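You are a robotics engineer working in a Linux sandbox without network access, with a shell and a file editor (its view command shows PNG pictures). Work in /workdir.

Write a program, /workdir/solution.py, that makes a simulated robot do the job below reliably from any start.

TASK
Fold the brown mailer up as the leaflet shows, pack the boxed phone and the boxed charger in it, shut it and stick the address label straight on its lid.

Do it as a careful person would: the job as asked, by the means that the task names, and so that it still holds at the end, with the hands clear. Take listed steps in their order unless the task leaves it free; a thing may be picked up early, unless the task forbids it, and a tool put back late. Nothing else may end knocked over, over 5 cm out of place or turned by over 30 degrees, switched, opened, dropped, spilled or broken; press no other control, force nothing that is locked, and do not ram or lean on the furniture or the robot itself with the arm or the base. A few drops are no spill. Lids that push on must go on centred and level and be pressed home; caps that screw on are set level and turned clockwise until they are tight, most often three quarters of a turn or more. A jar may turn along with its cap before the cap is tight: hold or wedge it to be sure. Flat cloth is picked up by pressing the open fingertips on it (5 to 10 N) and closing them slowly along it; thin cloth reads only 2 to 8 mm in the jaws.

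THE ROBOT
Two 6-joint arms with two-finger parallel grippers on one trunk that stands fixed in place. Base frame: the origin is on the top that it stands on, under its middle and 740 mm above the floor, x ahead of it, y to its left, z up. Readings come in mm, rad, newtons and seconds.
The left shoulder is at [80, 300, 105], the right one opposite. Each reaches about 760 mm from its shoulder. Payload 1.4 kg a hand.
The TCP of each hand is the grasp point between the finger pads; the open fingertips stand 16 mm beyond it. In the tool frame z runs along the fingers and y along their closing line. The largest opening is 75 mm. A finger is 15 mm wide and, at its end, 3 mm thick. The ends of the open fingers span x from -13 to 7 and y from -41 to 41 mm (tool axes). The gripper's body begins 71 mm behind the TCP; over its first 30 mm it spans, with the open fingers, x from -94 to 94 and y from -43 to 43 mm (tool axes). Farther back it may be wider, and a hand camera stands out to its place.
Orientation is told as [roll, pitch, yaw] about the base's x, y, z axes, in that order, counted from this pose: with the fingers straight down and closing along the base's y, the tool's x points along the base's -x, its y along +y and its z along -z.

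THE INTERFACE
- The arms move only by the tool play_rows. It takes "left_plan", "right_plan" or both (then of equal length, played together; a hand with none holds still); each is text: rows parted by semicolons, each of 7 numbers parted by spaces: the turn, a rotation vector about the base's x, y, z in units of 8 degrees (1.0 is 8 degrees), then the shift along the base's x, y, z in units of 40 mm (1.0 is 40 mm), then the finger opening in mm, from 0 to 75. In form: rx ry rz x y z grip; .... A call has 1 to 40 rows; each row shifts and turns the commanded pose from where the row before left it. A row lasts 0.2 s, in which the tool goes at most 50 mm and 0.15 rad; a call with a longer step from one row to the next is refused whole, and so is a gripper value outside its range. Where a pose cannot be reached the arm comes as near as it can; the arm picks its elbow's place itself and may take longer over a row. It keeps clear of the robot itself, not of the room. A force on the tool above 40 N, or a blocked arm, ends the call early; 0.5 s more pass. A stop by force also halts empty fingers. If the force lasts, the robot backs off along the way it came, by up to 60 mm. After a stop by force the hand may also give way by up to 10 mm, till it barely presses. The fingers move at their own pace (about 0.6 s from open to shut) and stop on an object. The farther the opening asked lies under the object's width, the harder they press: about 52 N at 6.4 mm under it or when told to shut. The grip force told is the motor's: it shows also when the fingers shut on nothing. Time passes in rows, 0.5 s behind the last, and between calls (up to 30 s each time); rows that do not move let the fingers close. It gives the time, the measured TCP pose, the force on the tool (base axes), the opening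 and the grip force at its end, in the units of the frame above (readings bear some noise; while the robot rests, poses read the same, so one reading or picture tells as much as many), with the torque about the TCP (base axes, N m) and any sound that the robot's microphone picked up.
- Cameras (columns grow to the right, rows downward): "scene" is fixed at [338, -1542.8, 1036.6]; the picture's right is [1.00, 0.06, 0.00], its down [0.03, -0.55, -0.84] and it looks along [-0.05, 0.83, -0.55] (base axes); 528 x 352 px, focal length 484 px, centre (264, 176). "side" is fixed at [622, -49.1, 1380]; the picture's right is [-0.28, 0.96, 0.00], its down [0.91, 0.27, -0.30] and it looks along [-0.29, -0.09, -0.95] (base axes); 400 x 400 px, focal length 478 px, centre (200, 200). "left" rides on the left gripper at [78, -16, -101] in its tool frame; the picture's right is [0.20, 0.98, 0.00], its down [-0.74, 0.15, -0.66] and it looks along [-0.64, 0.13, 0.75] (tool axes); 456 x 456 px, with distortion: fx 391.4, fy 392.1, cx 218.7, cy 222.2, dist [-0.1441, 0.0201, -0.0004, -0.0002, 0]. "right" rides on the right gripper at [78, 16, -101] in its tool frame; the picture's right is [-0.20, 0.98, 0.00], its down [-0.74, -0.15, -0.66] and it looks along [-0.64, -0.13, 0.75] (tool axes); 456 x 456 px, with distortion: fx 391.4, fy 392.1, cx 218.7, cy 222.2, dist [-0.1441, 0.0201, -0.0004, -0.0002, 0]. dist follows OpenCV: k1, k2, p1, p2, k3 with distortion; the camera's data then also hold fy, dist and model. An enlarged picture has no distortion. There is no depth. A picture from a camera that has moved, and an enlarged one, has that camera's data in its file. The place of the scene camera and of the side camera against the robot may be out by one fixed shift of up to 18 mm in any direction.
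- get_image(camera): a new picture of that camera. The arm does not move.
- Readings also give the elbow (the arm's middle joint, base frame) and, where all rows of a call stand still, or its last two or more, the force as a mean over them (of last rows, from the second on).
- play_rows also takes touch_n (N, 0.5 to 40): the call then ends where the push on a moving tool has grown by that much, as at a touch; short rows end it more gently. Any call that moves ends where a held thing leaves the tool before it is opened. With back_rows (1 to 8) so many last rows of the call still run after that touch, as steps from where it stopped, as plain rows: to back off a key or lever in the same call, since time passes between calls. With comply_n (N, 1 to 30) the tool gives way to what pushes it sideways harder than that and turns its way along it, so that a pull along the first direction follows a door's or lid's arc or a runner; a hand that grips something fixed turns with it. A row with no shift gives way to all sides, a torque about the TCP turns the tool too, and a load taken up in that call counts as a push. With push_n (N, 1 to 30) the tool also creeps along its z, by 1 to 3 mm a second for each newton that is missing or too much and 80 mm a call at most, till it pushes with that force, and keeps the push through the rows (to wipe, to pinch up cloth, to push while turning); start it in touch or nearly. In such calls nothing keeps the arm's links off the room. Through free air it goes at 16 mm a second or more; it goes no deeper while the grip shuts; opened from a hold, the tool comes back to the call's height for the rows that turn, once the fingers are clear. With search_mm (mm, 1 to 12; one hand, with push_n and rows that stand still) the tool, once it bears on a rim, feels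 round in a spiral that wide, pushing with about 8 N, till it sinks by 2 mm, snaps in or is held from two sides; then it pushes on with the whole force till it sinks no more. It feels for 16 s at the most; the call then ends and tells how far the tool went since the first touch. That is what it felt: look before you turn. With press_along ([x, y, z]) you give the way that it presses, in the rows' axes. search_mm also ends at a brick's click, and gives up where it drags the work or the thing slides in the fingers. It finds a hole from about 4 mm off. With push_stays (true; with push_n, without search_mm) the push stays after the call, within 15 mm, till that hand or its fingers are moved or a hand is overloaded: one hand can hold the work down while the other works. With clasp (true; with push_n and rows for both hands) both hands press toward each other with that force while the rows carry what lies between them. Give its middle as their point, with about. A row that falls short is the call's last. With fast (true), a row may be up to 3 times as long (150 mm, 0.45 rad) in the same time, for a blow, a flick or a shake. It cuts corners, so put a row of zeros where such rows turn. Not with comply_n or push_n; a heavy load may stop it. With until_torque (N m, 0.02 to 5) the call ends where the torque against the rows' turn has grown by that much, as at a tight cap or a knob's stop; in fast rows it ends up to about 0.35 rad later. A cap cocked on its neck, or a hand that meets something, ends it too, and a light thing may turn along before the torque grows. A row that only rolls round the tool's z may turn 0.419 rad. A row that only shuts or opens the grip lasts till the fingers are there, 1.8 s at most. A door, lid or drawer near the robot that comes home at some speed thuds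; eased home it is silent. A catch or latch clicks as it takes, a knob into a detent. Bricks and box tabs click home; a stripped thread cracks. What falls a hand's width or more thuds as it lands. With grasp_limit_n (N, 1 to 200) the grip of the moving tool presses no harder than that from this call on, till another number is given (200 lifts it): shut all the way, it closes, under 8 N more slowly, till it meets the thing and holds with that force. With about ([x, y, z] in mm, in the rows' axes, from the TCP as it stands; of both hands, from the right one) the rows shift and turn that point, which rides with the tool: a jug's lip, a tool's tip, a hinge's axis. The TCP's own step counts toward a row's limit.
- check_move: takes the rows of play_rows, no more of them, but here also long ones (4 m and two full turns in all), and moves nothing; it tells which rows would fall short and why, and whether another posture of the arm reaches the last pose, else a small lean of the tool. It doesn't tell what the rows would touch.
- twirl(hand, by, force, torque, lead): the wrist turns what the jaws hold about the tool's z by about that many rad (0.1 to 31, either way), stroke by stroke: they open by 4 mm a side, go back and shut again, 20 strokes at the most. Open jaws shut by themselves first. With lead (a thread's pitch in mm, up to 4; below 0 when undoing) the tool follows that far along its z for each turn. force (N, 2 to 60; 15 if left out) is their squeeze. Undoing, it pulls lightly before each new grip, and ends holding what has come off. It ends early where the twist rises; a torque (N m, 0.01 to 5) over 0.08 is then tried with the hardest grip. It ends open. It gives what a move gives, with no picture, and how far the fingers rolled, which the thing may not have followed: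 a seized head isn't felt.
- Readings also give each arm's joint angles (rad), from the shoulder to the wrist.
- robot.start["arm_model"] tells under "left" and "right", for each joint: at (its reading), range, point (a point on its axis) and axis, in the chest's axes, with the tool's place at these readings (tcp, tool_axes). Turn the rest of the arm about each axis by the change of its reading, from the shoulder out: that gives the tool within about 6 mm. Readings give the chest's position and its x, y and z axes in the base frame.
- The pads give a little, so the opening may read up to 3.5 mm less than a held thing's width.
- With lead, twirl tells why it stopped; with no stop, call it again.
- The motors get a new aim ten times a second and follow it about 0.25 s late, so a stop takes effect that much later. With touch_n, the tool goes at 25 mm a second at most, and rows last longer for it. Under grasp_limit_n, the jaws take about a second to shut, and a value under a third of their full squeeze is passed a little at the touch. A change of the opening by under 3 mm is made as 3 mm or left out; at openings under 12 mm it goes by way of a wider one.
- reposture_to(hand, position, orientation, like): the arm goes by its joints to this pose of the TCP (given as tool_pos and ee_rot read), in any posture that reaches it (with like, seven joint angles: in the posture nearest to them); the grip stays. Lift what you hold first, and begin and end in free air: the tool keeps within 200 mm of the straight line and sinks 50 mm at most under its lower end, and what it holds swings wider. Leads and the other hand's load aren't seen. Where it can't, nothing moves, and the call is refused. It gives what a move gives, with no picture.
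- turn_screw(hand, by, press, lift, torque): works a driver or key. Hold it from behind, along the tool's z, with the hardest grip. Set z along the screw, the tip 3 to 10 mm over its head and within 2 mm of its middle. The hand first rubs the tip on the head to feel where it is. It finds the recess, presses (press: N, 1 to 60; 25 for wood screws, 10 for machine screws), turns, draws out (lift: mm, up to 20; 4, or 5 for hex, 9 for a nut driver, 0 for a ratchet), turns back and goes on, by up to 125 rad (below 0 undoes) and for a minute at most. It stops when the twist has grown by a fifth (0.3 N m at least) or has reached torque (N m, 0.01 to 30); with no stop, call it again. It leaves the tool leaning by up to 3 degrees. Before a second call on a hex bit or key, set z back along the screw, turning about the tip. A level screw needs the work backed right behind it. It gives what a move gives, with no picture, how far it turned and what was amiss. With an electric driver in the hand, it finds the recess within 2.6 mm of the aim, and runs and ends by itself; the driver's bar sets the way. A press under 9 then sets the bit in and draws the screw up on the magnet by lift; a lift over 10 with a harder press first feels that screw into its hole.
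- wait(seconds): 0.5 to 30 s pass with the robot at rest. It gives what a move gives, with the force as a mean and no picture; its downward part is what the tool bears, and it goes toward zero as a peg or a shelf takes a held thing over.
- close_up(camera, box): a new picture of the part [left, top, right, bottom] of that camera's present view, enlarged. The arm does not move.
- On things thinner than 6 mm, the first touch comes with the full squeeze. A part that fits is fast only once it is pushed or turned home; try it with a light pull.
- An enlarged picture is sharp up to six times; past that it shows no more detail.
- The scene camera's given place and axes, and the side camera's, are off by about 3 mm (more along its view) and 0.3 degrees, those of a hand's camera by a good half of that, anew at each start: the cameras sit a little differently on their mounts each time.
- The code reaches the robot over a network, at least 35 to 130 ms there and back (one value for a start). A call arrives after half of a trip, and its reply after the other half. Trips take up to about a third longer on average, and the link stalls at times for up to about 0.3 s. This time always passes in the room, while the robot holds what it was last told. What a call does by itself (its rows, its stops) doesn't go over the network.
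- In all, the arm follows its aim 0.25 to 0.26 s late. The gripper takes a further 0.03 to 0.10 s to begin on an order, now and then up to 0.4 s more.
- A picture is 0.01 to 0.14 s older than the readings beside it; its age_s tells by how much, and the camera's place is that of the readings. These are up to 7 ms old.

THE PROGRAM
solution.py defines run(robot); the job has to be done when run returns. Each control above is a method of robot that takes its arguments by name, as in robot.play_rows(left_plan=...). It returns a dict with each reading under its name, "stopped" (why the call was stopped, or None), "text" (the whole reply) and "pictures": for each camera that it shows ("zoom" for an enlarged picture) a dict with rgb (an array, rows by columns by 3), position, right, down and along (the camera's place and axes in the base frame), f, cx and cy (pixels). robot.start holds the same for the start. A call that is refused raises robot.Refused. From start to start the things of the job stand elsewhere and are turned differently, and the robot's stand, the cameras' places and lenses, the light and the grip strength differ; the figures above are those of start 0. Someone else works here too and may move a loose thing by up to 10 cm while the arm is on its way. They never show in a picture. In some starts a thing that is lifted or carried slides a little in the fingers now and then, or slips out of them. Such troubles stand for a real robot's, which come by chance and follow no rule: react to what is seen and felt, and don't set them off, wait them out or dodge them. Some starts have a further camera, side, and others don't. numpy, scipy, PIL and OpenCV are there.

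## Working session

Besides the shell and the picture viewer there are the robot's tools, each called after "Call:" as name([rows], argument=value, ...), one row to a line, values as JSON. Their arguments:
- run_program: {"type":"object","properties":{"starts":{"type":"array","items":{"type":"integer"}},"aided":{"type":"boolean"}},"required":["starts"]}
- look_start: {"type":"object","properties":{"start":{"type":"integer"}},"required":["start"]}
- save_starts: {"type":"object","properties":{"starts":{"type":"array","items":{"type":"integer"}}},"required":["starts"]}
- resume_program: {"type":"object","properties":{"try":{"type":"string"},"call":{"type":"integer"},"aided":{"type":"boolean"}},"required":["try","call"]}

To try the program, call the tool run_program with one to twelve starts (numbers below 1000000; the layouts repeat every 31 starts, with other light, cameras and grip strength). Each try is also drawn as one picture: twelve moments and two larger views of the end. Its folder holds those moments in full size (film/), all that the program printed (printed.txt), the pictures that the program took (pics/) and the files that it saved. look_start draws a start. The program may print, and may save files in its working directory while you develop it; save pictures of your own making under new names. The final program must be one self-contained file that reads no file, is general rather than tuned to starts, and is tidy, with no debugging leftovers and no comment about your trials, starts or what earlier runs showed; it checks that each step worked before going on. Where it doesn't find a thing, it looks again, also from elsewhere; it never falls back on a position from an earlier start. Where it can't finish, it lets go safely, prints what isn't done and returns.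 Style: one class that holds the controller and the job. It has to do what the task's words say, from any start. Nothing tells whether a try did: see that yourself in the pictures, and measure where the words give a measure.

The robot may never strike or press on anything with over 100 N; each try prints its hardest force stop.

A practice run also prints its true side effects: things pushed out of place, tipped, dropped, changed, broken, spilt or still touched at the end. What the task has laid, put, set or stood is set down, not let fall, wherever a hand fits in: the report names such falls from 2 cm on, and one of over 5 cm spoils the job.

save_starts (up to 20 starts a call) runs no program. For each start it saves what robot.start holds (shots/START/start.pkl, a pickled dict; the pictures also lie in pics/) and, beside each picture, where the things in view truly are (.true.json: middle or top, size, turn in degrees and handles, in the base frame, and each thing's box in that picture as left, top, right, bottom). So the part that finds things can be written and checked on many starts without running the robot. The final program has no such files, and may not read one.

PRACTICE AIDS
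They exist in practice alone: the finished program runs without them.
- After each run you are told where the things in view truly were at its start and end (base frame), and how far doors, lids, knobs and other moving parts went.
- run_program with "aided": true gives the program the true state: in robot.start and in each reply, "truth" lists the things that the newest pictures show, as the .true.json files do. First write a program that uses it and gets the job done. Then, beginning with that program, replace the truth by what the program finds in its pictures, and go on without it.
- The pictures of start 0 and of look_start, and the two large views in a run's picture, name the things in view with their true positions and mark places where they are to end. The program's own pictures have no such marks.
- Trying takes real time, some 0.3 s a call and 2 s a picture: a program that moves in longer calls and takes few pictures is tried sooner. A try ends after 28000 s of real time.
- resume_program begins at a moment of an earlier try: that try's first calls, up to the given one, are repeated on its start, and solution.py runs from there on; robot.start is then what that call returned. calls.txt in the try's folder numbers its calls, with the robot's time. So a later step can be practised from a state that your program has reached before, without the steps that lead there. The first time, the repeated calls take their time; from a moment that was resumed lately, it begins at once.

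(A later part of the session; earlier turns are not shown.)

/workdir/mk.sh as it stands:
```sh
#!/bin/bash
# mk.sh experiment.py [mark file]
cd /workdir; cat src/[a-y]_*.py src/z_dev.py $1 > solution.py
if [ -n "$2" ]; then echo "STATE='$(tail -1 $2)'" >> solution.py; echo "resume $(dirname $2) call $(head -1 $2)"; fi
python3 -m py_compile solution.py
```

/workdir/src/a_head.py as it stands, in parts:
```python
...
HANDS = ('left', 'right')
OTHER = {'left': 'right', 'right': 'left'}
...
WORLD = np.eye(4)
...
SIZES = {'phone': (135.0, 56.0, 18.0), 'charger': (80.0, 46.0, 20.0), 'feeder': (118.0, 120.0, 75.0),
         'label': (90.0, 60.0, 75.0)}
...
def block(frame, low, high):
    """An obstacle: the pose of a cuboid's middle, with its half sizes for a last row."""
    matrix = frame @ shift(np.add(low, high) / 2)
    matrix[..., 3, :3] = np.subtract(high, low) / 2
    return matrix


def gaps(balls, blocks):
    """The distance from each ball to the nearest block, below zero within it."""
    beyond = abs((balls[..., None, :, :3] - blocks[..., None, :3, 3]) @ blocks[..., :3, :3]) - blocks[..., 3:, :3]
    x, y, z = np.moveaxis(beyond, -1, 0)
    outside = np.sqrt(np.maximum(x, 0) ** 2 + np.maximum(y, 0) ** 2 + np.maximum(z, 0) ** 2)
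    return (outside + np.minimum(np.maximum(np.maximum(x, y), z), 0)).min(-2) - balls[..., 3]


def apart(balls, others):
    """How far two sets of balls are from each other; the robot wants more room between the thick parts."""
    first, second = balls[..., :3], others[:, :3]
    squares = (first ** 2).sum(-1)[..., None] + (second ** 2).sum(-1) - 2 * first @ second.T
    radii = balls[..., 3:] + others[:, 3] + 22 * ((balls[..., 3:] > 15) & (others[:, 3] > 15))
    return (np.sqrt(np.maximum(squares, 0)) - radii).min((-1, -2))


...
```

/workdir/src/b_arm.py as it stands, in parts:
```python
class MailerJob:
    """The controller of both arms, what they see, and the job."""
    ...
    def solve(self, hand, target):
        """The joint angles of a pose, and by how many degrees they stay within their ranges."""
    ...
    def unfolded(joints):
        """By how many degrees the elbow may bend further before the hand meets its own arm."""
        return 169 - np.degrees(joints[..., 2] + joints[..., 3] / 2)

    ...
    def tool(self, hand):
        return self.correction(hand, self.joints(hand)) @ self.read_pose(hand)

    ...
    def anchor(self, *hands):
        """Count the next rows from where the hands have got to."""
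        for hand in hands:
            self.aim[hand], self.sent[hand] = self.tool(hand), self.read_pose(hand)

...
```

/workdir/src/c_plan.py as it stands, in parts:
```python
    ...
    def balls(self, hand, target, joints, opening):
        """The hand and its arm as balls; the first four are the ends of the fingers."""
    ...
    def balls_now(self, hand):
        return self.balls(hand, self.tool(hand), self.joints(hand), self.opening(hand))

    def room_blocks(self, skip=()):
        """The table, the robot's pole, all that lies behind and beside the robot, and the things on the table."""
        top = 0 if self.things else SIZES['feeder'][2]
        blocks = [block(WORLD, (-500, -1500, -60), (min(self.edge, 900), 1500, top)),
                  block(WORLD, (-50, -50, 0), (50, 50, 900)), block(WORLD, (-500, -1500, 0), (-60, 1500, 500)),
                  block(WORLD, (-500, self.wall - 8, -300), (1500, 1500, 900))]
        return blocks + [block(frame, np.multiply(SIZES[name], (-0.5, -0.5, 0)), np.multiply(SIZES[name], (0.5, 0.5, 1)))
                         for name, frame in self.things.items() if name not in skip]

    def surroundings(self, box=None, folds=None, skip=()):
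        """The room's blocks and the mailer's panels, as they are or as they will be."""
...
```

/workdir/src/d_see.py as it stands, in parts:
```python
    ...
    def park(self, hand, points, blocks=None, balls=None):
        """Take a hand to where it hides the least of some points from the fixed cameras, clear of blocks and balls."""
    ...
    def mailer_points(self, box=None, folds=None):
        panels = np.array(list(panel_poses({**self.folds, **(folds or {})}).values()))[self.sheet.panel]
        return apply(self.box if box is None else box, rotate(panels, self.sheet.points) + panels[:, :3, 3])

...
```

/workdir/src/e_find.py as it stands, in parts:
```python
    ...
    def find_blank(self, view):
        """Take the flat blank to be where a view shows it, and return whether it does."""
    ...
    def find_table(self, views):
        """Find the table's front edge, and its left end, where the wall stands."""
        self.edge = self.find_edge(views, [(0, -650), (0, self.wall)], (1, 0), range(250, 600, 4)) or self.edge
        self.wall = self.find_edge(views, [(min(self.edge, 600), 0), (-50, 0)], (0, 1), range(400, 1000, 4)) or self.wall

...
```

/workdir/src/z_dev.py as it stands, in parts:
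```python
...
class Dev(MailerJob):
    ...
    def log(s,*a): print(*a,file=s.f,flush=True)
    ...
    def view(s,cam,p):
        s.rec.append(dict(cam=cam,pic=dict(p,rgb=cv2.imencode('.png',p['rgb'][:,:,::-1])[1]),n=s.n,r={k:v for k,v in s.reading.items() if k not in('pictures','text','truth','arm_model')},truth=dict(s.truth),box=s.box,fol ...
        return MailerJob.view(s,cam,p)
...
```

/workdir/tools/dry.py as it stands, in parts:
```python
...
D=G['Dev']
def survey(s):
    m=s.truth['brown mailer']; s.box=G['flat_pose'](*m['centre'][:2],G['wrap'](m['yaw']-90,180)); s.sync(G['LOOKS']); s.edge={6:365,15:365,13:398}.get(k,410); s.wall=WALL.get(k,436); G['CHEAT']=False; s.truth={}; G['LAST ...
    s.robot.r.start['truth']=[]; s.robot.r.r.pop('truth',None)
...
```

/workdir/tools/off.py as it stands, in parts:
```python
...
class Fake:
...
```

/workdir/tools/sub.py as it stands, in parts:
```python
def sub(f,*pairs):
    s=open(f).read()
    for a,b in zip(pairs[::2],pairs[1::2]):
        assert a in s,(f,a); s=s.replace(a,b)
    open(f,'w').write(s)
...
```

```bash
cd /workdir && cat src/g_fold.py src/h_job.py
```

```text
    # ---------------------------------------------------------------- folding

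    def riding(self, name, folds, place, axes, give, **more):
        """A stop that is given in the flat blank's frame and rides with a panel."""
        panel = panel_poses({**self.folds, **folds})[name]
        return stop(apply(panel, place), panel[:3, :3] @ axes, give, folds, **more)

    def bear(self, end, task):
        """Press a leaning wall nearly flat and keep it there, so that it springs back to upright."""
        for _ in range(12):
            force = rotate(inverse(self.box), self.force(task.hand))
            tip = apply(inverse(self.box), self.tip(task.hand)) + GIVE_PER_N * force
            angle = bearing(vec(end * tip[0] - 66.4, tip[2] - CARD / 2))
            if angle > 156 or norm(force) > 28:
                break
            self.nudge(task.hand, 1.3 * rotate(self.box, wall_point(end, min(158, angle + 8), 50, tip[1]) - tip), step=4)
        self.wait(10)

    def front_ways(self):
        """Hook a fingertip under the front wall, where it hangs over the table's edge, and raise it."""
        for side, y in product(SIDES, (-80, -45, 45, 80)):
            def at(place, angle):
                return stop(place, tool_axes(180, 0.3 * angle - 35, side * (45 - 0.1 * angle)), (10, 10, 10),
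                            {'front': angle}, point=(6, 0, 16))
            stops = [at(place, 0) for place in ((160, y, 30), (150, y, -15), (116, y, -15))]
            stops += [at(wall_point(1, a, 48, y) - (14 * sin(a), 0, 1.5), a) for a in range(0, 121, 20)]
            stops[-1].then = self.pause(2)
            stops += [at(wall_point(1, 80, 60, y, 12), 68), at(wall_point(1, 70, 85, y, 25), 68)]
            yield way(stops, ['front', ('front ear', 1), ('front ear', -1)], brace((-20, y / 2, 7), (25, 60)),
                      abs(y) / 60, {'front': 68})

    def back_ways(self):
        """At the table's edge, bend the lid up out of the way; then raise the back wall and fold it far over.

        The other hand stands in the lid's way, which keeps the lid from falling into the mailer.
        """
        for side, lean in product(SIDES, (0, 15, 30)):
            def at(x, y, z, pitch=56, then=None):
                return stop((x, -side * y, z), pitched_axes(side, lean, -pitch), (10, 10, 10), then=then)

            def under_lid(a, r, then=None):
                return at(10 * (a > 80) - 126 - r * cos(a), 57, 22 * min(1, a / 100) + r * sin(a), then=then)

            stops = [at(-345, 57, 25), at(-340, 57, -18), at(-292, 57, -18),
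                     *map(under_lid, (10, 30, 50, 64, 90), (160, 148, 130, 112, 98)),
                     under_lid(120, 92, self.pause(3)), under_lid(60, 95)] * (self.folds['lid'] < 40)
            stops += [at(-175, 82, 30), at(-155, 82, -10), at(-110, 82, -10)]
            stops += [at(-66.4 - 44 * cos(a) + 10 * sin(a), np.interp(a, (25, 100), (82, 35)), 44 * sin(a))
                      for a in (25, 45, 65, 85, 100, 115)]
            stops += [at(-24.5, 35, 37.7, 45, partial(self.bear, -1)), at(-45, 35, 43, 45), at(-115, 35, 43, 50)]
            touched = ['back', ('back ear', 1), ('back ear', -1), *LID]
            axes = pitched_axes(*grid(SIDES, (0, 15, 30, 42), [12]).T)
            yield way(stops, touched, brace((28, 0, 7), (0, 30), axes, skip=touched), lean / 20,
                      {'back': 90, 'lid': -22, ('back ear', 1): -38, ('back ear', -1): -38})

    def crease_ways(self, end):
        """Fold a raised wall far over from its outer face."""
        name = WALLS[end]
        for side, lean, y in product(SIDES, (0, 20), (-25, 25)):
            def at(place, angle, then=None):
                return stop(place, pitched_axes(side, lean, 52 * end), (10, 12, 12), {name: min(angle, 90)}, then=then)
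            start = self.folds[name]
            clear = at(wall_point(end, start, 50, y, 35) + (0, 0, 10), start)
            stops = [at(wall_point(end, a, 50, y, -2), a) for a in np.linspace(start, 135, 5)]
            stops[-1].then = partial(self.bear, end)
            stops = [clear, *stops, *[at(wall_point(end, a, 50, y, 2), 90) for a in (130, 105, 80)], clear]
            touched = [name, (name + ' ear', 1), (name + ' ear', -1), *LID * (end < 0)]
            hold = brace((-22, y, 7), (8, 30)) if end > 0 else brace(
                (28, y, 7), (0, 30), pitched_axes(*grid(SIDES, (0, 15, 30, 42), [12]).T), skip=touched)
            yield way(stops, touched, hold, lean / 20, {name: 92, (name + ' ear', 1): -35, (name + ' ear', -1): -35})

    def ear_ways(self, end, side):
        """Push an ear round from its outer face, far beyond square."""
        name = (WALLS[end] + ' ear', side)
        start = min(0, self.folds[name])
        for camera in SIDES:
            def at(angle, radius=50, height=None, behind=4, fold=None, **more):
                height = height or np.interp(angle, (60, 130), (16, 24))
                place = apply(panel_poses({name[0][:-4]: 90, name: angle})[name],
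                              (end * (66.4 + height), side * (104.8 + radius), -behind))
                axes = rolled_axes(camera, 20, side * np.interp(fold or angle, (60, 130), (52, 25)))
                return stop(place, axes, (10, 15, 20), **more)
            stops = [at(start, 60, 70, 32), at(start, behind=28), *map(at, np.linspace(start, 150, 8)[:-1]),
                     at(150, firm=15, then=self.pause(10)), at(125), at(100), at(80, 50, 75, fold=130)]
            yield way(stops, [name], brace((10, -40 * side, 7), (20, 30)), camera < 0, {name: 90})

    def side_ways(self, side):
        """Raise a side from beyond the table's edge, and roll its inner wall down with one finger on each wall."""
        walls = [(part, side) for part in ('outer', 'rim', 'inner')]
        for camera in SIDES:
            def at(x, y, z, roll=54, **more):
                return stop((camera * x, side * y, z), rolled_axes(camera, 25, side * roll), (0, 12, 0), **more)

            def around(inner, outer, **more):
                points = [vec(15 * camera, side * y, z) for y, z in (inner, outer)]
                return astride(*points, rolled_axes(camera, 25, 0), **more)

            stops = [at(-15, 265, 25), at(-15, 260, -12), at(-15, 212, -12)]
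            stops += [at(min(15, 0.6 * a - 15), 108.2 + 103 * cos(a) - 14 * sin(a) * (a < 60), 1.5 + 103 * sin(a))
                      for a in (10, 30, 50, 70, 88)]
            if self.folds['outer', side] > 25:
                stops = [around((130, 135), (180, 80)), around((100, 115), (150, 60))]
            stops += [around(*pair, firm=15) for pair in (
                ((84, 94), (124, 54)), ((72, 78), (115, 44)), ((69, 62), (112, 40)), ((71, 44), (112, 33)),
                ((78, 27), (112, 22)), ((84, 15), (112, 14)))]
            stops += [at(15, 103, 21, 0, opening=17, firm=1), at(15, 105.5, 29, 0, opening=8, firm=1),
                      at(15, 105, 34, 0, opening=24, firm=1, then=self.latch), at(15, 105, 95, 0, opening=30)]
            yield way(stops, walls + [('front ear', side), ('back ear', side)], brace((10, -40 * side, 7), (20, 30)),
                      camera < 0, dict(zip(walls, (90, 81, 99))))

    def latch(self, task):
        """Stroke the double wall downward in a light grip until its tabs click."""
        start = self.aim[task.hand]
        for squeeze in (4, 2, 10):
            if 'click' in self.heard:
                break
            self.move(task.hand, grip=0, rest=6, grasp_limit_n=squeeze)
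            self.nudge(task.hand, (0, 0, -18), step=2)
            self.move(task.hand, grip=20)
            self.move(task.hand, start, step=6)
        self.move(task.hand, grip=30, grasp_limit_n=200)

    def flap_ways(self):
        """Pinch the flap from its end and turn it far over."""
        start, lid = self.folds['flap'], self.folds['lid']
        for side, slant in product(SIDES, (65, 50)):
            axes = axes_along(vec(cos(slant), -side * sin(slant), 0), vec(sin(slant), side * cos(slant), 0))

            def at(angle, opening=0, back=0, then=None):
                return self.riding('flap', {'flap': angle, 'lid': lid - angle / 10},
                                   (-273, 45 * side, 1.5) - back * axes[:, 2], axes,
                                   (10, 15, 10) if back else (0, 5, 0), opening=opening, then=then)
            stops = [at(start, 36, 70), at(start, 36), *map(at, np.linspace(start, 122, 8)[:-1]),
                     at(122, then=self.pause(10)), at(105), at(88), at(70), at(70, 30), at(70, 30, 62)]
            yield way(stops, ['flap', 'lid'], brace((20, -55 * side, 7), (10, 15)), (65 - slant) / 15, {'flap': 70})

    def wing_ways(self, side):
        """Push a wing round with one finger, and nip it nearly flat against the lid with the other behind the lid."""
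        name = ('wing', side)
        for camera, slant in product(SIDES, (80, 62)):
            axes = axes_along(vec(cos(slant), -side * sin(slant), 0), camera * vec(sin(slant), side * cos(slant), 0))

            def at(out, height, opening=60, tilt=8, **more):
                place = (-203, side * (96.4 + out), height - opening / 2)
                return self.riding('lid', {}, place, rotation((side * tilt, 0, 0)) @ axes, (6, 8, 0), opening=opening,
                                   **more)

            stops = [at(85, -22), at(40, -18), at(40, 20), at(28, 42), at(10, 48)]
            if self.folds[name] > 45:
                stops = [at(70, 42)]
            stops += [at(-10, 45), at(-32, 30, 40, 4), at(-36, 6, 12, 0, firm=1, then=self.pause(4)),
                      at(-36, 68, 75, 6), at(25, 68, 75, 12), at(55, 68, 75, 16)]
            yield way(stops, [name, 'lid'], brace((15, -40 * side, 7), (15, 30)), (80 - slant) / 18, {name: 92})

    def shut_ways(self):
        """Crease the lid; then, with the other hand behind the mailer, curl the flap in and press the lid down."""
        start, flap = 90 - self.folds['lid'], self.folds['flap']
        for side, lean in product(SIDES, (0, 12)):
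            def over(rise, above, short=32, then=None):
                axes = pitched_axes(side, lean + 10, np.interp(rise, (10, 111), (-15, -48)))
                return stop(lid_point(rise, short, 0, above), axes, (6, 15, 10), {'lid': 90 - rise}, then=then)

            def around(rise, curl=120, above=0, slope=None, opening=None, **more):
                first = lid_point(rise, 32, 0, 1.5 + above)
                span = lid_point(rise, 0, 0, 0) + rotate(rotation(vec(0, curl - rise, 0)), (36, 0, 1.5)) - first
                if slope is not None:
                    span = (opening or norm(span)) * vec(cos(slope), 0, sin(slope))
                return astride(first, first + span, pitched_axes(side, lean, 0), folds={'lid': 90 - rise}, **more)

            stops = [over(start, 25, -30), over(start, 18),
                     *[over(a, np.interp(a, (38, 80), (1.5, 4))) for a in np.linspace(start, 10, 8)[:-1]],
                     over(10, 1.5, then=self.pause(6)), over(25, 1.5), over(40, 2), over(50, 25)] * (start > 60)
            rest = min(start, 51)
            stops.append(around(rest, above=25, slope=rest - 48, opening=75, then=self.set_hold if stops else None))
            hold = brace((-70, 0, 36), (0, 40), pitched_axes(*grid(SIDES, (0, 20, 35), [-35]).T), 0, ['back'],
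                         len(stops) - 1)
            stops += [around(rise, curl, firm=25) for rise, curl in ((38, flap), (37, 92), (34, 120), (26, 120), (19, 120))]
            stops += [around(17, slope=-15, firm=1), around(10, slope=5, firm=25),
                      around(1, slope=5, firm=25, then=lambda task: self.press(task.hand, 8, 6)),
                      around(1, above=40, slope=5)]
            yield way(stops, ['front', *LID], hold, lean / 12, {'lid': 90, 'flap': 90})

    # ---------------------------------------------------------------- packing and labelling

    def best_grasp(self, name, hand, grasps, opening):
        """Which of some grasps on a thing suits a hand best, and its cost; the earlier ones are preferred."""
        blocks = np.array(self.room_blocks([name]))
        costs = self.trouble(hand, self.things[name] @ grasps, blocks, opening, margin=4) + np.arange(len(grasps)) / 4
        return grasps[costs.argmin()], costs.min()

    def pack_ways(self, name):
        """Set a boxed thing across the mailer's floor, or on the phone."""
        base, width = CARD + SIZES['phone'][2] * (name != 'phone'), SIZES[name][1]
        for hand, lean in product(HANDS, (0, -10, 10, -20, 20, 30)):
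            along, end = grid((10, 0, 20, -10), SIDES).T
            grasp, cost = self.best_grasp(name, hand, tip_pose(tool_axes(90 - 90 * end, lean), vec(along * end, 0, 5)), 75)
            along = abs(apply(grasp, TIP)[0]) * np.sign(apply(grasp, TIP)[0] * grasp[0, 0])
            for side in SIDES[:2 * (cost < GOOD)]:
                def at(height, give, opening=width - 6, then=None):
                    return stop((5, side * (along + 5), height), tool_axes(90 * side, lean), give,
                                opening=opening, then=then)
                stops = [at(95, (10, 12, 0)), at(62, (4, 6, 0)), at(base + 8, (0, 0, 0), then=partial(self.set_down, name)),
                         at(base + 28, (2, 3, 0), width + 12), at(80, (10, 12, 0), width + 12)]
                yield way(stops, cost=cost + abs(lean) / 14, hands=[hand], grasp=grasp)

    def pick_up(self, name, task):
        """Take a boxed thing by its long sides, and return whether it is held."""
        hand, grasp, width = task.hand, task.way.grasp, SIZES[name][1]
        for _ in range(3):
            goal = self.things[name] @ grasp
            above = raised(backed(goal, 25), 25)
            self.make_room(hand, [above])
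            self.travel(hand, above, 75)
            self.look_at(name, hand)
            if norm((self.things[name] @ grasp - goal)[:3, 3]) < 12:
                break
        goal = self.things[name] @ grasp
        if self.move(hand, backed(goal, 25), goal, step=8) and self.strain(hand, goal, 8, within=1.5):
            self.move(hand, grip=width - 6, rest=2)
        held = abs(self.opening(hand) - width + 1) < 4
        self.move(hand, backed(goal, 25), raised(above, 10), grip=None if held else 75, step=8)
        if held:
            ends = np.outer(np.linspace(-0.5, 0.5, 5), (SIZES[name][0] - width / 2, 0, 0)) + (0, 0, 9)
            self.load[hand] = vec(*apply(inverse(grasp), ends).T, width / 2)
            del self.things[name]
        return held

    def set_down(self, name, task):
        self.move(task.hand, rest=3, push_n=3, press_along=[0, 0, -1])
        if abs(self.opening(task.hand) - SIZES[name][1] + 1) < 4:
            self.packed.append(name)
        self.move(task.hand, grip=SIZES[name][1] + 12)
        self.load[task.hand] = self.load[task.hand][:0]

    def pack(self, name, task):
        if self.pick_up(name, task):
            self.follow(task)

    def label_ways(self):
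        """Lay the label on the lid from the end that the fingers hold; the other hand sticks it down."""
        for hand, side, slant in product(HANDS, SIDES, (0, 20)):
            def grasp(tilt, height):
                axes = rotation((0, 0, -side * slant)) @ axes_along(vec(0, side * cos(tilt), -sin(tilt)), (-1, 0, 0))
                return tip_pose(axes, vec(36, -16 * side, height), (0, 0, 16))

            taken, cost = self.best_grasp('label', hand, np.array([grasp(tilt, 73) for tilt in range(25, 50, 5)]), 26)
            for tilt, yaw in product((28, 40), (0, 180)[:2 * (cost < 2 * GOOD)]):
                frame = flat_pose(0, 20, yaw) @ shift((0, 0, 66))

                def at(x, y, z, give=(0, 0, 0), **more):
                    target = frame @ shift((x, -side * y, z)) @ grasp(tilt, 6)
                    return stop(apply(target, TIP), target[:3, :3], give, **more)

                hang = 46 * sin(tilt)
                stops = [at(0, 0, 75, (15, 15, 15)), at(0, 0, hang + 8, firm=8), at(0, 0, hang - 8, firm=8),
                         at(0, 2, 0, firm=8, then=self.stick), at(0, 2, 5, opening=12, firm=1),
                         at(24, 32, 11, opening=12, firm=1), at(24, 32, 35, (10, 10, 10), opening=12)]
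                hold = brace(apply(frame, (-18, 8 * side, 4)), (6, 6), force=5, skip=['lid'], start=3)
                yield way(stops, ['lid'], hold, cost + tilt / 14 - 2 + slant / 20, hands=[hand], grasp=taken)

    def stick(self, task):
        self.set_hold(task)
        self.packed.append('label')
        self.load[task.hand] = self.load[task.hand][:0]

    def label(self, task):
        """Pinch the label where it overhangs the feeder, peel it off, and lay it on."""
        hand, grasp = task.hand, task.way.grasp
        aside = shift(vec(25, np.copysign(25, grasp[1, 3]), 5)) @ grasp
        self.make_room(hand, [self.things['label'] @ aside])
        self.travel(hand, self.things['label'] @ aside, 30)
        self.look_at('label', hand)
        frame = self.things.pop('label')
        self.move(hand, frame @ grasp, step=6)
        self.strain(hand, frame @ grasp, 8, within=1)
        self.move(hand, grip=0, rest=2)
        self.move(hand, *frame @ shift([(5, 0, 12), (5, 0, 27), (15, 0, 47), (35, 0, 70)]) @ grasp, step=4)
        self.load[hand] = vec(*apply(inverse(grasp), [(-20, 0, 70), (15, 0, 70)]).T, 38)
        self.follow(task)

    # ---------------------------------------------------------------- the job

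    def stages(self):
        """The steps in their order; those of one stage are best done with the mailer in one place."""
        def step(name, ways, done, run=self.follow, weight=5):
            return Record(name=name, ways=lambda: list(ways()), done=done, run=run, weight=weight)

        def fold(name, ways, hinge, least, weight=5):
            return step(name, ways, lambda: self.folds[hinge] > least, weight=weight)

        yield [fold('raise the front wall', self.front_ways, 'front', 50)]
        yield [fold('raise the back wall', self.back_ways, 'back', 45),
               *[fold(f'crease the {WALLS[end]} wall', partial(self.crease_ways, end), WALLS[end], 81, 3 + 2 * end)
                 for end in (-1, 1)]]
        for side in SIDES[::-1 if yaw_of(self.box) > 0 else 1]:
            yield [*[fold('fold an ear in', partial(self.ear_ways, end, side), (WALLS[end] + ' ear', side), 75)
                     for end in SIDES], fold('roll a side wall in', partial(self.side_ways, side), ('inner', side), 80, 9)]
        yield [fold('fold the flap', self.flap_ways, 'flap', 55),
               *[fold('fold a wing', partial(self.wing_ways, side), ('wing', side), 80) for side in SIDES]]
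        yield [*[step(f'pack the {name}', partial(self.pack_ways, name), partial(self.packed.count, name),
                      partial(self.pack, name), 9) for name in ('phone', 'charger')],
               fold('shut the lid', self.shut_ways, 'lid', 82, 12),
               step('stick the label on', self.label_ways, partial(self.packed.count, 'label'), self.label, 20)]

    def carry_out(self, step, later):
        """Do a step until it is seen to be done, moving the mailer first where that helps."""
        tries, moves = 0, 0
        while not step.done():
            require(tries < 3, 'it failed three times')
            ways = step.ways()
            task = self.best_task(ways, self.box, 5)
            cost = task.cost + np.sum(self.prospect(later, self.box[None], 5))
            bring = cost > GOOD * (1 + moves) and moves < 5 and self.find_place(ways, later, min(cost, 2 * HOPELESS))
            if bring:
                moves += 1
                bring()
                continue
            require(task.cost < HOPELESS, 'the arms find no way to do it')
            tries += 1
            self.heard = ''
            step.run(task)
            self.look()

    def work(self):
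        self.survey()
        for stage in self.stages():
            for k, step in enumerate(stage):
                self.carry_out(step, [later for later in stage[k + 1:] if not later.done()])
```

```bash
cd /workdir && cat tools/dry.py; cat tools/sim.py; cat tools/cal.py tools/sub.py tools/mont.py; cat runs/064*/log.txt | head -30
```

```text
# dry run of solution.py on a perfect, contact-free robot with a perfect job: python3 tools/dry.py START
import sys,os,pickle,json,numpy as np
k=int(sys.argv[1]); G={}; os.makedirs('/tmp/dry',exist_ok=True); os.chdir('/tmp/dry'); exec(open('/workdir/solution.py').read(),G)
from scipy.spatial.transform import Rotation as Rot
WALL={0:632,4:728,6:780,13:636,19:540,21:648,30:572,7:480}
class Robot:
    dry=1
    class Refused(Exception): pass
    def __init__(s):
        s.start=pickle.load(open(f'/workdir/shots/{k}/start.pkl','rb')); th={}
        for c in ['scene','side','left','right']:
            for t in json.load(open(f'/workdir/shots/{k}/pics/000_{c}.true.json'))['things']: th[t['name']]=t
        s.j=G['MailerJob'](s); s.P={h:s.j.read_pose(h) for h in G['HANDS']}; s.r=dict(s.start,text=''); s.start['truth']=list(th.values())
    def upd(s):
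        for h,P in s.P.items():
            q=s.j.solve(h,P)[0]; s.r[h+'_joint angles']=np.insert(q,2,0); s.r[h+'_tool_pos']=P[:3,3].copy(); s.r[h+'_ee_rot']=Rot.from_matrix(P[:3,:3]@G['TOOL_DOWN']).as_euler('xyz')
    def play_rows(s,left_plan=None,right_plan=None,**kw):
        s.r=dict(s.r)
        for h,p in(('left',left_plan),('right',right_plan)):
            for row in (p.split(';') if p else []):
                v=np.array(row.split(),float); assert np.linalg.norm(v[:3])*8<8.6 and np.linalg.norm(v[3:6])<1.25 and 0<=v[6]<=75,row
                s.P[h]=G['pose'](G['rotation'](v[:3]*8)@s.P[h][:3,:3],s.P[h][:3,3]+v[3:6]*40); s.r[h+'_gripper_width']=v[6]+5*(v[6] in(40,50))
        s.r['time']+=0.5+0.2*len((left_plan or right_plan).split(';')); s.upd(); return s.r
    def wait(s,seconds): s.r['time']+=seconds; return s.r
    def close_up(s,camera,box): return dict(s.r,pictures={'zoom':s.start['pictures'][camera]})
    def get_image(s,camera): return dict(s.r,pictures={camera:s.start['pictures'][camera]})
D=G['Dev']
def survey(s):
    m=s.truth['brown mailer']; s.box=G['flat_pose'](*m['centre'][:2],G['wrap'](m['yaw']-90,180)); s.sync(G['LOOKS']); s.edge={6:365,15:365,13:398}.get(k,410); s.wall=WALL.get(k,436); G['CHEAT']=False; s.truth={}; G['LAST']=99
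    s.robot.r.start['truth']=[]; s.robot.r.r.pop('truth',None)
def look(s):
    for h in G['HANDS']: s.park(h,s.mailer_points()[::6])
D.survey=survey; D.look=look; D.look_at=lambda *a:None; D.mark=lambda *a:None
G['run'](Robot())
print(''.join(l for l in open('log.txt') if not l.startswith(('  T#','MARK'))))
# planning-only simulation: python3 tools/sim.py K...
exec(open('/workdir/tools/off.py').read())
WALL={0:632,4:728,6:780,13:636,19:540,21:648,30:572,7:480}
def xyy(M): return np.r_[M[:2,3],yaw_of(M)].round()
class Sim(MailerJob):
    def __init__(s,k):
        super().__init__(Fake(k)); t=truth(k); m=t['brown mailer']; s.k=k; s.out=[]
        s.box=flat_pose(*m['centre'][:2],wrap(m['yaw']-90,180)); s.edge={6:365,15:365,13:398}.get(k,410); s.wall=WALL.get(k,436)
        for n,q,d in(('phone','boxed phone',0),('charger','boxed charger',0),('label','address label',90)):
            x=t[q]; s.things[n]=flat_pose(*x['centre'][:2],x['yaw']-d+90*(n!='label' and x['size'][1]>x['size'][0]))
        s.things['feeder']=s.things['label']@shift((-LABEL_ON_FEEDER,0,0))
    def survey(s): pass
    def look(s): pass
    def carry(s,hand,grip,boxes): s.box=boxes[-1]; s.out.append(f'C{hand[0]}{xyy(s.box)}'); return True
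    def follow(s,task): s.folds.update(task.way.result); s.out.append(f'{s.name}:{task.hand[0]}{task.cost:.0f}'); s.last=task
    def pack(s,name,task): s.follow(task); s.packed.append(name); del s.things[name]
    def label(s,task): s.follow(task); s.packed.append('label')
    def carry_out(s,step,later):
        s.name=''.join(w[:4] for w in step.name.split() if w not in('the','a','an','in','on','wall'))[-8:]; MailerJob.carry_out(s,step,later)
if __name__=='__main__':
  for k in map(int,sys.argv[1:]):
    c=Sim(k); t=time.time()
    try: c.work()
    except RuntimeError as e: c.out.append(f'!!{c.name} {e}')
    print(k,f'{time.time()-t:.0f}s',' '.join(c.out).replace('.','').replace('[ ','[').replace('  ',' ').replace('  ',' '),flush=True)
exec(open('/workdir/tools/off.py').read())
def load(path,k):
    rec=pickle.load(open(path+'/rec.pkl','rb'))
    for r in rec: r['pic']['rgb']=cv2.imdecode(r['pic']['rgb'],1)[:,:,::-1].copy()
    f=Fake(k); c=MailerJob(f); return c,rec
def mkview(c,r):
    c.reading=r['r']; return c.view(r['cam'],r['pic'])
def tbox(T):
    m=T['brown mailer']; return flat_pose(*m['centre'][:2],m['yaw']-90)
def xyy(M): return np.r_[M[:2,3],yaw_of(M)]
def sub(f,*pairs):
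    s=open(f).read()
    for a,b in zip(pairs[::2],pairs[1::2]):
        assert a in s,(f,a); s=s.replace(a,b)
    open(f,'w').write(s)
def cut(f,a,b,new):
    s=open(f).read(); i=s.index(a); j=s.index(b,i) if b else len(s); open(f,'w').write(s[:i]+new+s[j:])
import sys, cv2, numpy as np
def mont(paths, out, cols=3, scale=1.0, labels=None):
    ims=[cv2.imread(p) if isinstance(p,str) else p for p in paths]
    ims=[cv2.resize(i,None,fx=scale,fy=scale,interpolation=cv2.INTER_CUBIC if scale>1 else cv2.INTER_AREA) for i in ims]
    h=max(i.shape[0] for i in ims); w=max(i.shape[1] for i in ims)
    rows=(len(ims)+cols-1)//cols
    M=np.zeros((rows*h,cols*w,3),np.uint8)
    for k,i in enumerate(ims):
        r,c=divmod(k,cols); M[r*h:r*h+i.shape[0],c*w:c*w+i.shape[1]]=i
        l=labels[k] if labels else (paths[k].split('/')[-1] if isinstance(paths[k],str) else '')
        cv2.putText(M,l,(c*w+3,r*h+13),0,0.45,(0,255,255),1,cv2.LINE_AA)
    cv2.imwrite(out,M)
if __name__=='__main__':
    mont(sys.argv[4:],sys.argv[1],int(sys.argv[2]),float(sys.argv[3]))
EXC RuntimeError('the left arm finds no free way') exp:1609>work:1514>survey:1584>survey:928>park:697>travel:635>require:300
end #0 0s real 7 cpu 5
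EXC RuntimeError('the left arm finds no free way') exp:1609>work:1514>survey:1584>survey:928>park:697>travel:635>require:300
end #0 0s real 7 cpu 5
EXC RuntimeError('the left arm finds no free way') exp:1609>work:1514>survey:1584>survey:928>park:697>travel:635>require:300
end #0 0s real 7 cpu 5
```

```bash
cd /workdir && cat tools/off.py; cat > /tmp/t1.py <<'E'
exec(open('/workdir/tools/off.py').read())
for k in (0,1,5):
    c=MailerJob(Fake(k))
    views=[c.view(cam,p) for cam,p in c.cameras.items()]
    print(any(c.find_blank(v) for v in views if v.camera not in HANDS), c.box[:2,3])
    c.find_table(views); print(c.edge,c.wall)
    def travel(hand,goal,grip=None,blocks=None):
        print(hand,goal[:3,3],c.solve(hand,goal))
        B=c.surroundings(); print(B.shape)
        for P in (c.tool(hand),goal):
            j=c.solve(hand,P)[0]; b=c.balls(hand,P,j,75); g=gaps(b,B); print(g.min(),g.argmin(),len(g),apart(b,c.balls_now(OTHER[hand])),c.unfolded(j))
    c.travel=travel
    for h in HANDS: c.park(h,c.mailer_points()[::6])
E
OMP_NUM_THREADS=1 python3 /tmp/t1.py
```

```text
import glob,pickle,sys,os,json,time
exec(compile(''.join(open(f).read() for f in sorted(glob.glob('/workdir/src/[a-y]_*.py'))),'SRC','exec'))
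np.set_printoptions(precision=1, suppress=True, linewidth=200)
sys.path.insert(0,'/workdir/tools')
from mont import mont
class Fake:
    def __init__(s,k): s.start=pickle.load(open(f'/workdir/shots/{k}/start.pkl','rb'))
def truth(s):
    th={}
    for c in ['scene','side','left','right']:
        for t in json.load(open(f'/workdir/shots/{s}/pics/000_{c}.true.json'))['things']: th[t['name']]=t
    return th
True [ 237.4 -115.9]
417.725913932503 420.0
left [370.9 327.2 184.4] (array([-0.1,  0.1,  1.5,  1.3,  1.6,  0. ]), np.float64(15.820455482332555))
(21, 4, 4)
-10.0 38 51 467.0320425589282 55.88850905825663
-10.0 38 51 499.67994211909013 46.20258415408826
right [ 365.1 -326.7  299.2] (array([-0.1, -0.2,  1.5,  1.1,  1.6,  0. ]), np.float64(23.184336508560214))
(21, 4, 4)
-10.0 38 51 467.0320425589282 55.579815072185355
-10.0 38 51 499.67883155888615 52.63314224339365
True [ 290. -220.]
419.68997757610975 444.9599425014744
left [371.3 327.2 184.4] (array([-0.1,  0.1,  1.5,  1.3,  1.6,  0. ]), np.float64(15.822321423939963))
(21, 4, 4)
-10.0 38 51 466.7588876414693 55.482062337334355
-10.0 38 51 499.6063006298881 46.192646518545715
right [  32.9 -611.2  184.4] (array([-1.7,  0.1,  1.5,  1.3,  1.6, -0. ]), np.float64(15.811152180380448))
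(21, 4, 4)
-10.0 38 51 466.75888369879965 55.67571778260108
-10.0 38 51 518.2453055962989 46.19486490920609
True [ 318.1 -178.3]
422.85519105518233 454.5780287241297
left [371.2 327.3 184.4] (array([-0.1,  0.1,  1.5,  1.3,  1.6, -0. ]), np.float64(15.795728733536404))
(21, 4, 4)
-10.099999999999994 38 51 467.02535013806494 55.72553292805134
-10.099999999999994 38 51 499.64152063515996 46.22261714798948
right [ 260.8 -539.2  184.4] (array([-0.9,  0.1,  1.5,  1.3,  1.6,  0. ]), np.float64(15.795770115496042))
(21, 4, 4)
-10.099999999999994 38 51 467.02535013806494 55.46198549879031
-10.099999999999994 38 51 513.3000327178269 46.227083906143946
```

```bash
cd /workdir && python3 - <<'E'
import sys; sys.path.insert(0,'tools')
from sub import *
sub('src/c_plan.py',"""        top = 0 if self.things else SIZES['feeder'][2]
        blocks = [block(WORLD, (-500, -1500, -60), (min(self.edge, 900), 1500, top)),
""","""        blocks = [block(WORLD, (-500, -1500, -60), (min(self.edge, 900), 1500, 0)),
""","""        return blocks + [block(frame""","""        if not self.things:
            return blocks + [block(WORLD, (170, -1500, 0), (900, 1500, SIZES['feeder'][2]))]
        return blocks + [block(frame""")
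s=open('tools/dry.py').read()
s=s.replace("D.survey=survey;","S0=D.survey\ndef both(s):\n    if len(sys.argv)>2:\n        try: S0(s)\n        except RuntimeError as e: s.log('SURVEY',e)\n        s.errors={k:v*0 for k,v in s.errors.items()}; s.anchor('left','right')\n    survey(s)\nD.survey=both;")
open('tools/dry.py','w').write(s)
E
echo "PEEK=True" > dev/y3.py; ./mk.sh dev/y3.py; (OMP_NUM_THREADS=1 timeout 500 python3 tools/dry.py 1 s | cut -c1-150 | head -70)
```

```text
  edge 422 wall 444 phone [-3.   5.2 -0.3] charger [-0.   6.4 -0.2] label [4.8 6.8 1. ]
== 1 raise the front wall #40 74s
#40 74s carry r [-40.   0.   8.] to [ 308. -226.   31.]
#49 102s do l cost 1.0/0.8 hold [-20. -23.   7.]
#56 122s   stop9 l tip[ 39.3 -45.   41.7] lag[0. 0. 0.] F[-0.4  0.5  0.4] w0.0
  E#56 122s  [ 308. -226.   31.] 
== 2 raise the back wall #59 130s
#59 130s carry r [ 80. -55.  36.] to [ 323. -256. -109.]
#67 157s do l cost 0.8/0.8 hold [28. -0.  7.]
#75 181s   stop8 l tip[-70.   57.  101.7] lag[-0. -0.  0.] F[ 0.  -0.6  0.4] w0.0
  E#75 181s  [ 323. -256. -109.] front=68
#81 205s   stop19 l tip[-18.8  35.   18.6] lag[-0. -0.  0.] F[ 0.  -0.6  0.4] w0.0
  E#81 205s  [ 323. -256. -109.] front=68
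== 3 crease the front wall #85 215s
#85 215s do r cost 0.9/0.0 hold [-14. -25.   7.]
#94 244s   stop5 r tip[ 19.7 -25.   20.4] lag[-0. -0.  0.] F[ 0.9 -0.3 -0.5] w0.0
  E#94 244s  [ 323. -256. -109.] front=68 back=90 lid=-22 be+=-38 be-=-38
== 4 fold an ear in #98 258s
#98 258s carry r [ 65. -55.  36.] to [353. -46. -39.]
#105 275s do l cost 4.0/1.0 hold [ 10. -55.   7.]
#113 305s   stop9 l tip[36.6 64.2 25.5] lag[-0. -0.  0.] F[-0.6 -0.2  0.4] w0.0
  E#113 305s  [353. -46. -39.] front=92 back=90 lid=-22 fe+=-35 be+=-38 fe-=-35 be-=-38
== 5 fold an ear in #117 315s
#117 315s do l cost 3.8/1.0 hold [ 10. -55.   7.]
#125 345s   stop9 l tip[-36.6  64.2  25.5] lag[ 0. -0.  0.] F[-0.6 -0.2  0.4] w0.0
  E#125 345s  [353. -46. -39.] front=92 back=90 lid=-22 fe+=90 be+=-38 fe-=-35 be-=-38
== 6 roll a side wall in #129 355s
#129 355s do l cost 2.6/1.0 hold [ 10. -40.   7.]
#136 376s   stop8 l tip[-15. 104.  74.] lag[ 0. -0.  0.] F[-0.6 -0.2  0.4] w56.6
  E#136 376s  [353. -46. -39.] front=92 back=90 lid=-22 fe+=90 be+=90 fe-=-35 be-=-38
#138 378s   stop9 l tip[-15.   93.5  61. ] lag[0. 0. 0.] F[-0.6 -0.2  0.4] w54.8
  E#138 378s  [353. -46. -39.] front=92 back=90 lid=-22 fe+=90 be+=90 fe-=-35 be-=-38
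#140 379s   stop10 l tip[-15.   90.5  51. ] lag[0. 0. 0.] F[-0.6 -0.2  0.4] w48.3
  E#140 379s  [353. -46. -39.] front=92 back=90 lid=-22 fe+=90 be+=90 fe-=-35 be-=-38
#142 380s   stop11 l tip[-15.   91.5  38.5] lag[0. 0. 0.] F[-0.6 -0.2  0.4] w42.4
  E#142 380s  [353. -46. -39.] front=92 back=90 lid=-22 fe+=90 be+=90 fe-=-35 be-=-38
#144 381s   stop12 l tip[-15.   95.   24.5] lag[0. 0. 0.] F[-0.6 -0.2  0.4] w34.4
  E#144 381s  [353. -46. -39.] front=92 back=90 lid=-22 fe+=90 be+=90 fe-=-35 be-=-38
#146 383s   stop13 l tip[-15.   98.   14.5] lag[0. 0. 0.] F[-0.6 -0.2  0.4] w28.0
  E#146 383s  [353. -46. -39.] front=92 back=90 lid=-22 fe+=90 be+=90 fe-=-35 be-=-38
#148 383s   stop14 l tip[-15. 103.  21.] lag[0. 0. 0.] F[-0.6 -0.2  0.4] w17.0
  E#148 383s  [353. -46. -39.] front=92 back=90 lid=-22 fe+=90 be+=90 fe-=-35 be-=-38
#150 385s   stop15 l tip[-15.  105.5  29. ] lag[0. 0. 0.] F[-0.6 -0.2  0.4] w8.0
  E#150 385s  [353. -46. -39.] front=92 back=90 lid=-22 fe+=90 be+=90 fe-=-35 be-=-38
#165 405s   stop16 l tip[-15. 105.  34.] lag[ 0. -0.  0.] F[-0.6 -0.2  0.4] w30.0
  E#165 405s  [353. -46. -39.] front=92 back=90 lid=-22 fe+=90 be+=90 fe-=-35 be-=-38
== 7 fold an ear in #169 415s
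#169 415s carry r [ 65. -55.  36.] to [ 353. -106.   21.]
#176 433s do r cost 3.2/1.0 hold [10. 40.  7.]
#184 462s   stop9 r tip[ 36.6 -64.2  25.5] lag[0. 0. 0.] F[-0.8 -0.4 -0.5] w0.0
  E#184 462s  [ 353. -106.   21.] front=92 back=90 lid=-22 fe+=90 be+=90 o+=90 r+=81 i+=99 fe-=-35 be-=-38
== 8 fold an ear in #188 474s
#188 474s do r cost 3.9/1.0 hold [10. 55.  7.]
#196 503s   stop9 r tip[-36.6 -64.2  25.5] lag[0. 0. 0.] F[-0.8 -0.4 -0.5] w0.0
  E#196 503s  [ 353. -106.   21.] front=92 back=90 lid=-22 fe+=90 be+=90 o+=90 r+=81 i+=99 fe-=90 be-=-38
== 9 roll a side wall in #200 515s
#200 515s do r cost 2.6/1.0 hold [10. 40.  7.]
#207 536s   stop8 r tip[ -15. -104.   74.] lag[ 0. -0.  0.] F[-0.8 -0.4 -0.5] w56.6
  E#207 536s  [ 353. -106.   21.] front=92 back=90 lid=-22 fe+=90 be+=90 o+=90 r+=81 i+=99 fe-=90 be-=90
#209 538s   stop9 r tip[-15.  -93.5  61. ] lag[ 0. -0.  0.] F[-0.8 -0.4 -0.5] w54.8
  E#209 538s  [ 353. -106.   21.] front=92 back=90 lid=-22 fe+=90 be+=90 o+=90 r+=81 i+=99 fe-=90 be-=90
#211 539s   stop10 r tip[-15.  -90.5  51. ] lag[ 0. -0.  0.] F[-0.8 -0.4 -0.5] w48.3
  E#211 539s  [ 353. -106.   21.] front=92 back=90 lid=-22 fe+=90 be+=90 o+=90 r+=81 i+=99 fe-=90 be-=90
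#213 540s   stop11 r tip[-15.  -91.5  38.5] lag[ 0. -0.  0.] F[-0.8 -0.4 -0.5] w42.4
  E#213 540s  [ 353. -106.   21.] front=92 back=90 lid=-22 fe+=90 be+=90 o+=90 r+=81 i+=99 fe-=90 be-=90
#215 542s   stop12 r tip[-15.  -95.   24.5] lag[ 0. -0.  0.] F[-0.8 -0.4 -0.5] w34.4
  E#215 542s  [ 353. -106.   21.] front=92 back=90 lid=-22 fe+=90 be+=90 o+=90 r+=81 i+=99 fe-=90 be-=90
#217 543s   stop13 r tip[-15.  -98.   14.5] lag[-0. -0.  0.] F[-0.8 -0.4 -0.5] w28.0
  E#217 543s  [ 353. -106.   21.] front=92 back=90 lid=-22 fe+=90 be+=90 o+=90 r+=81 i+=99 fe-=90 be-=90
#219 544s   stop14 r tip[ -15. -103.   21.] lag[-0. -0.  0.] F[-0.8 -0.4 -0.5] w17.0
```

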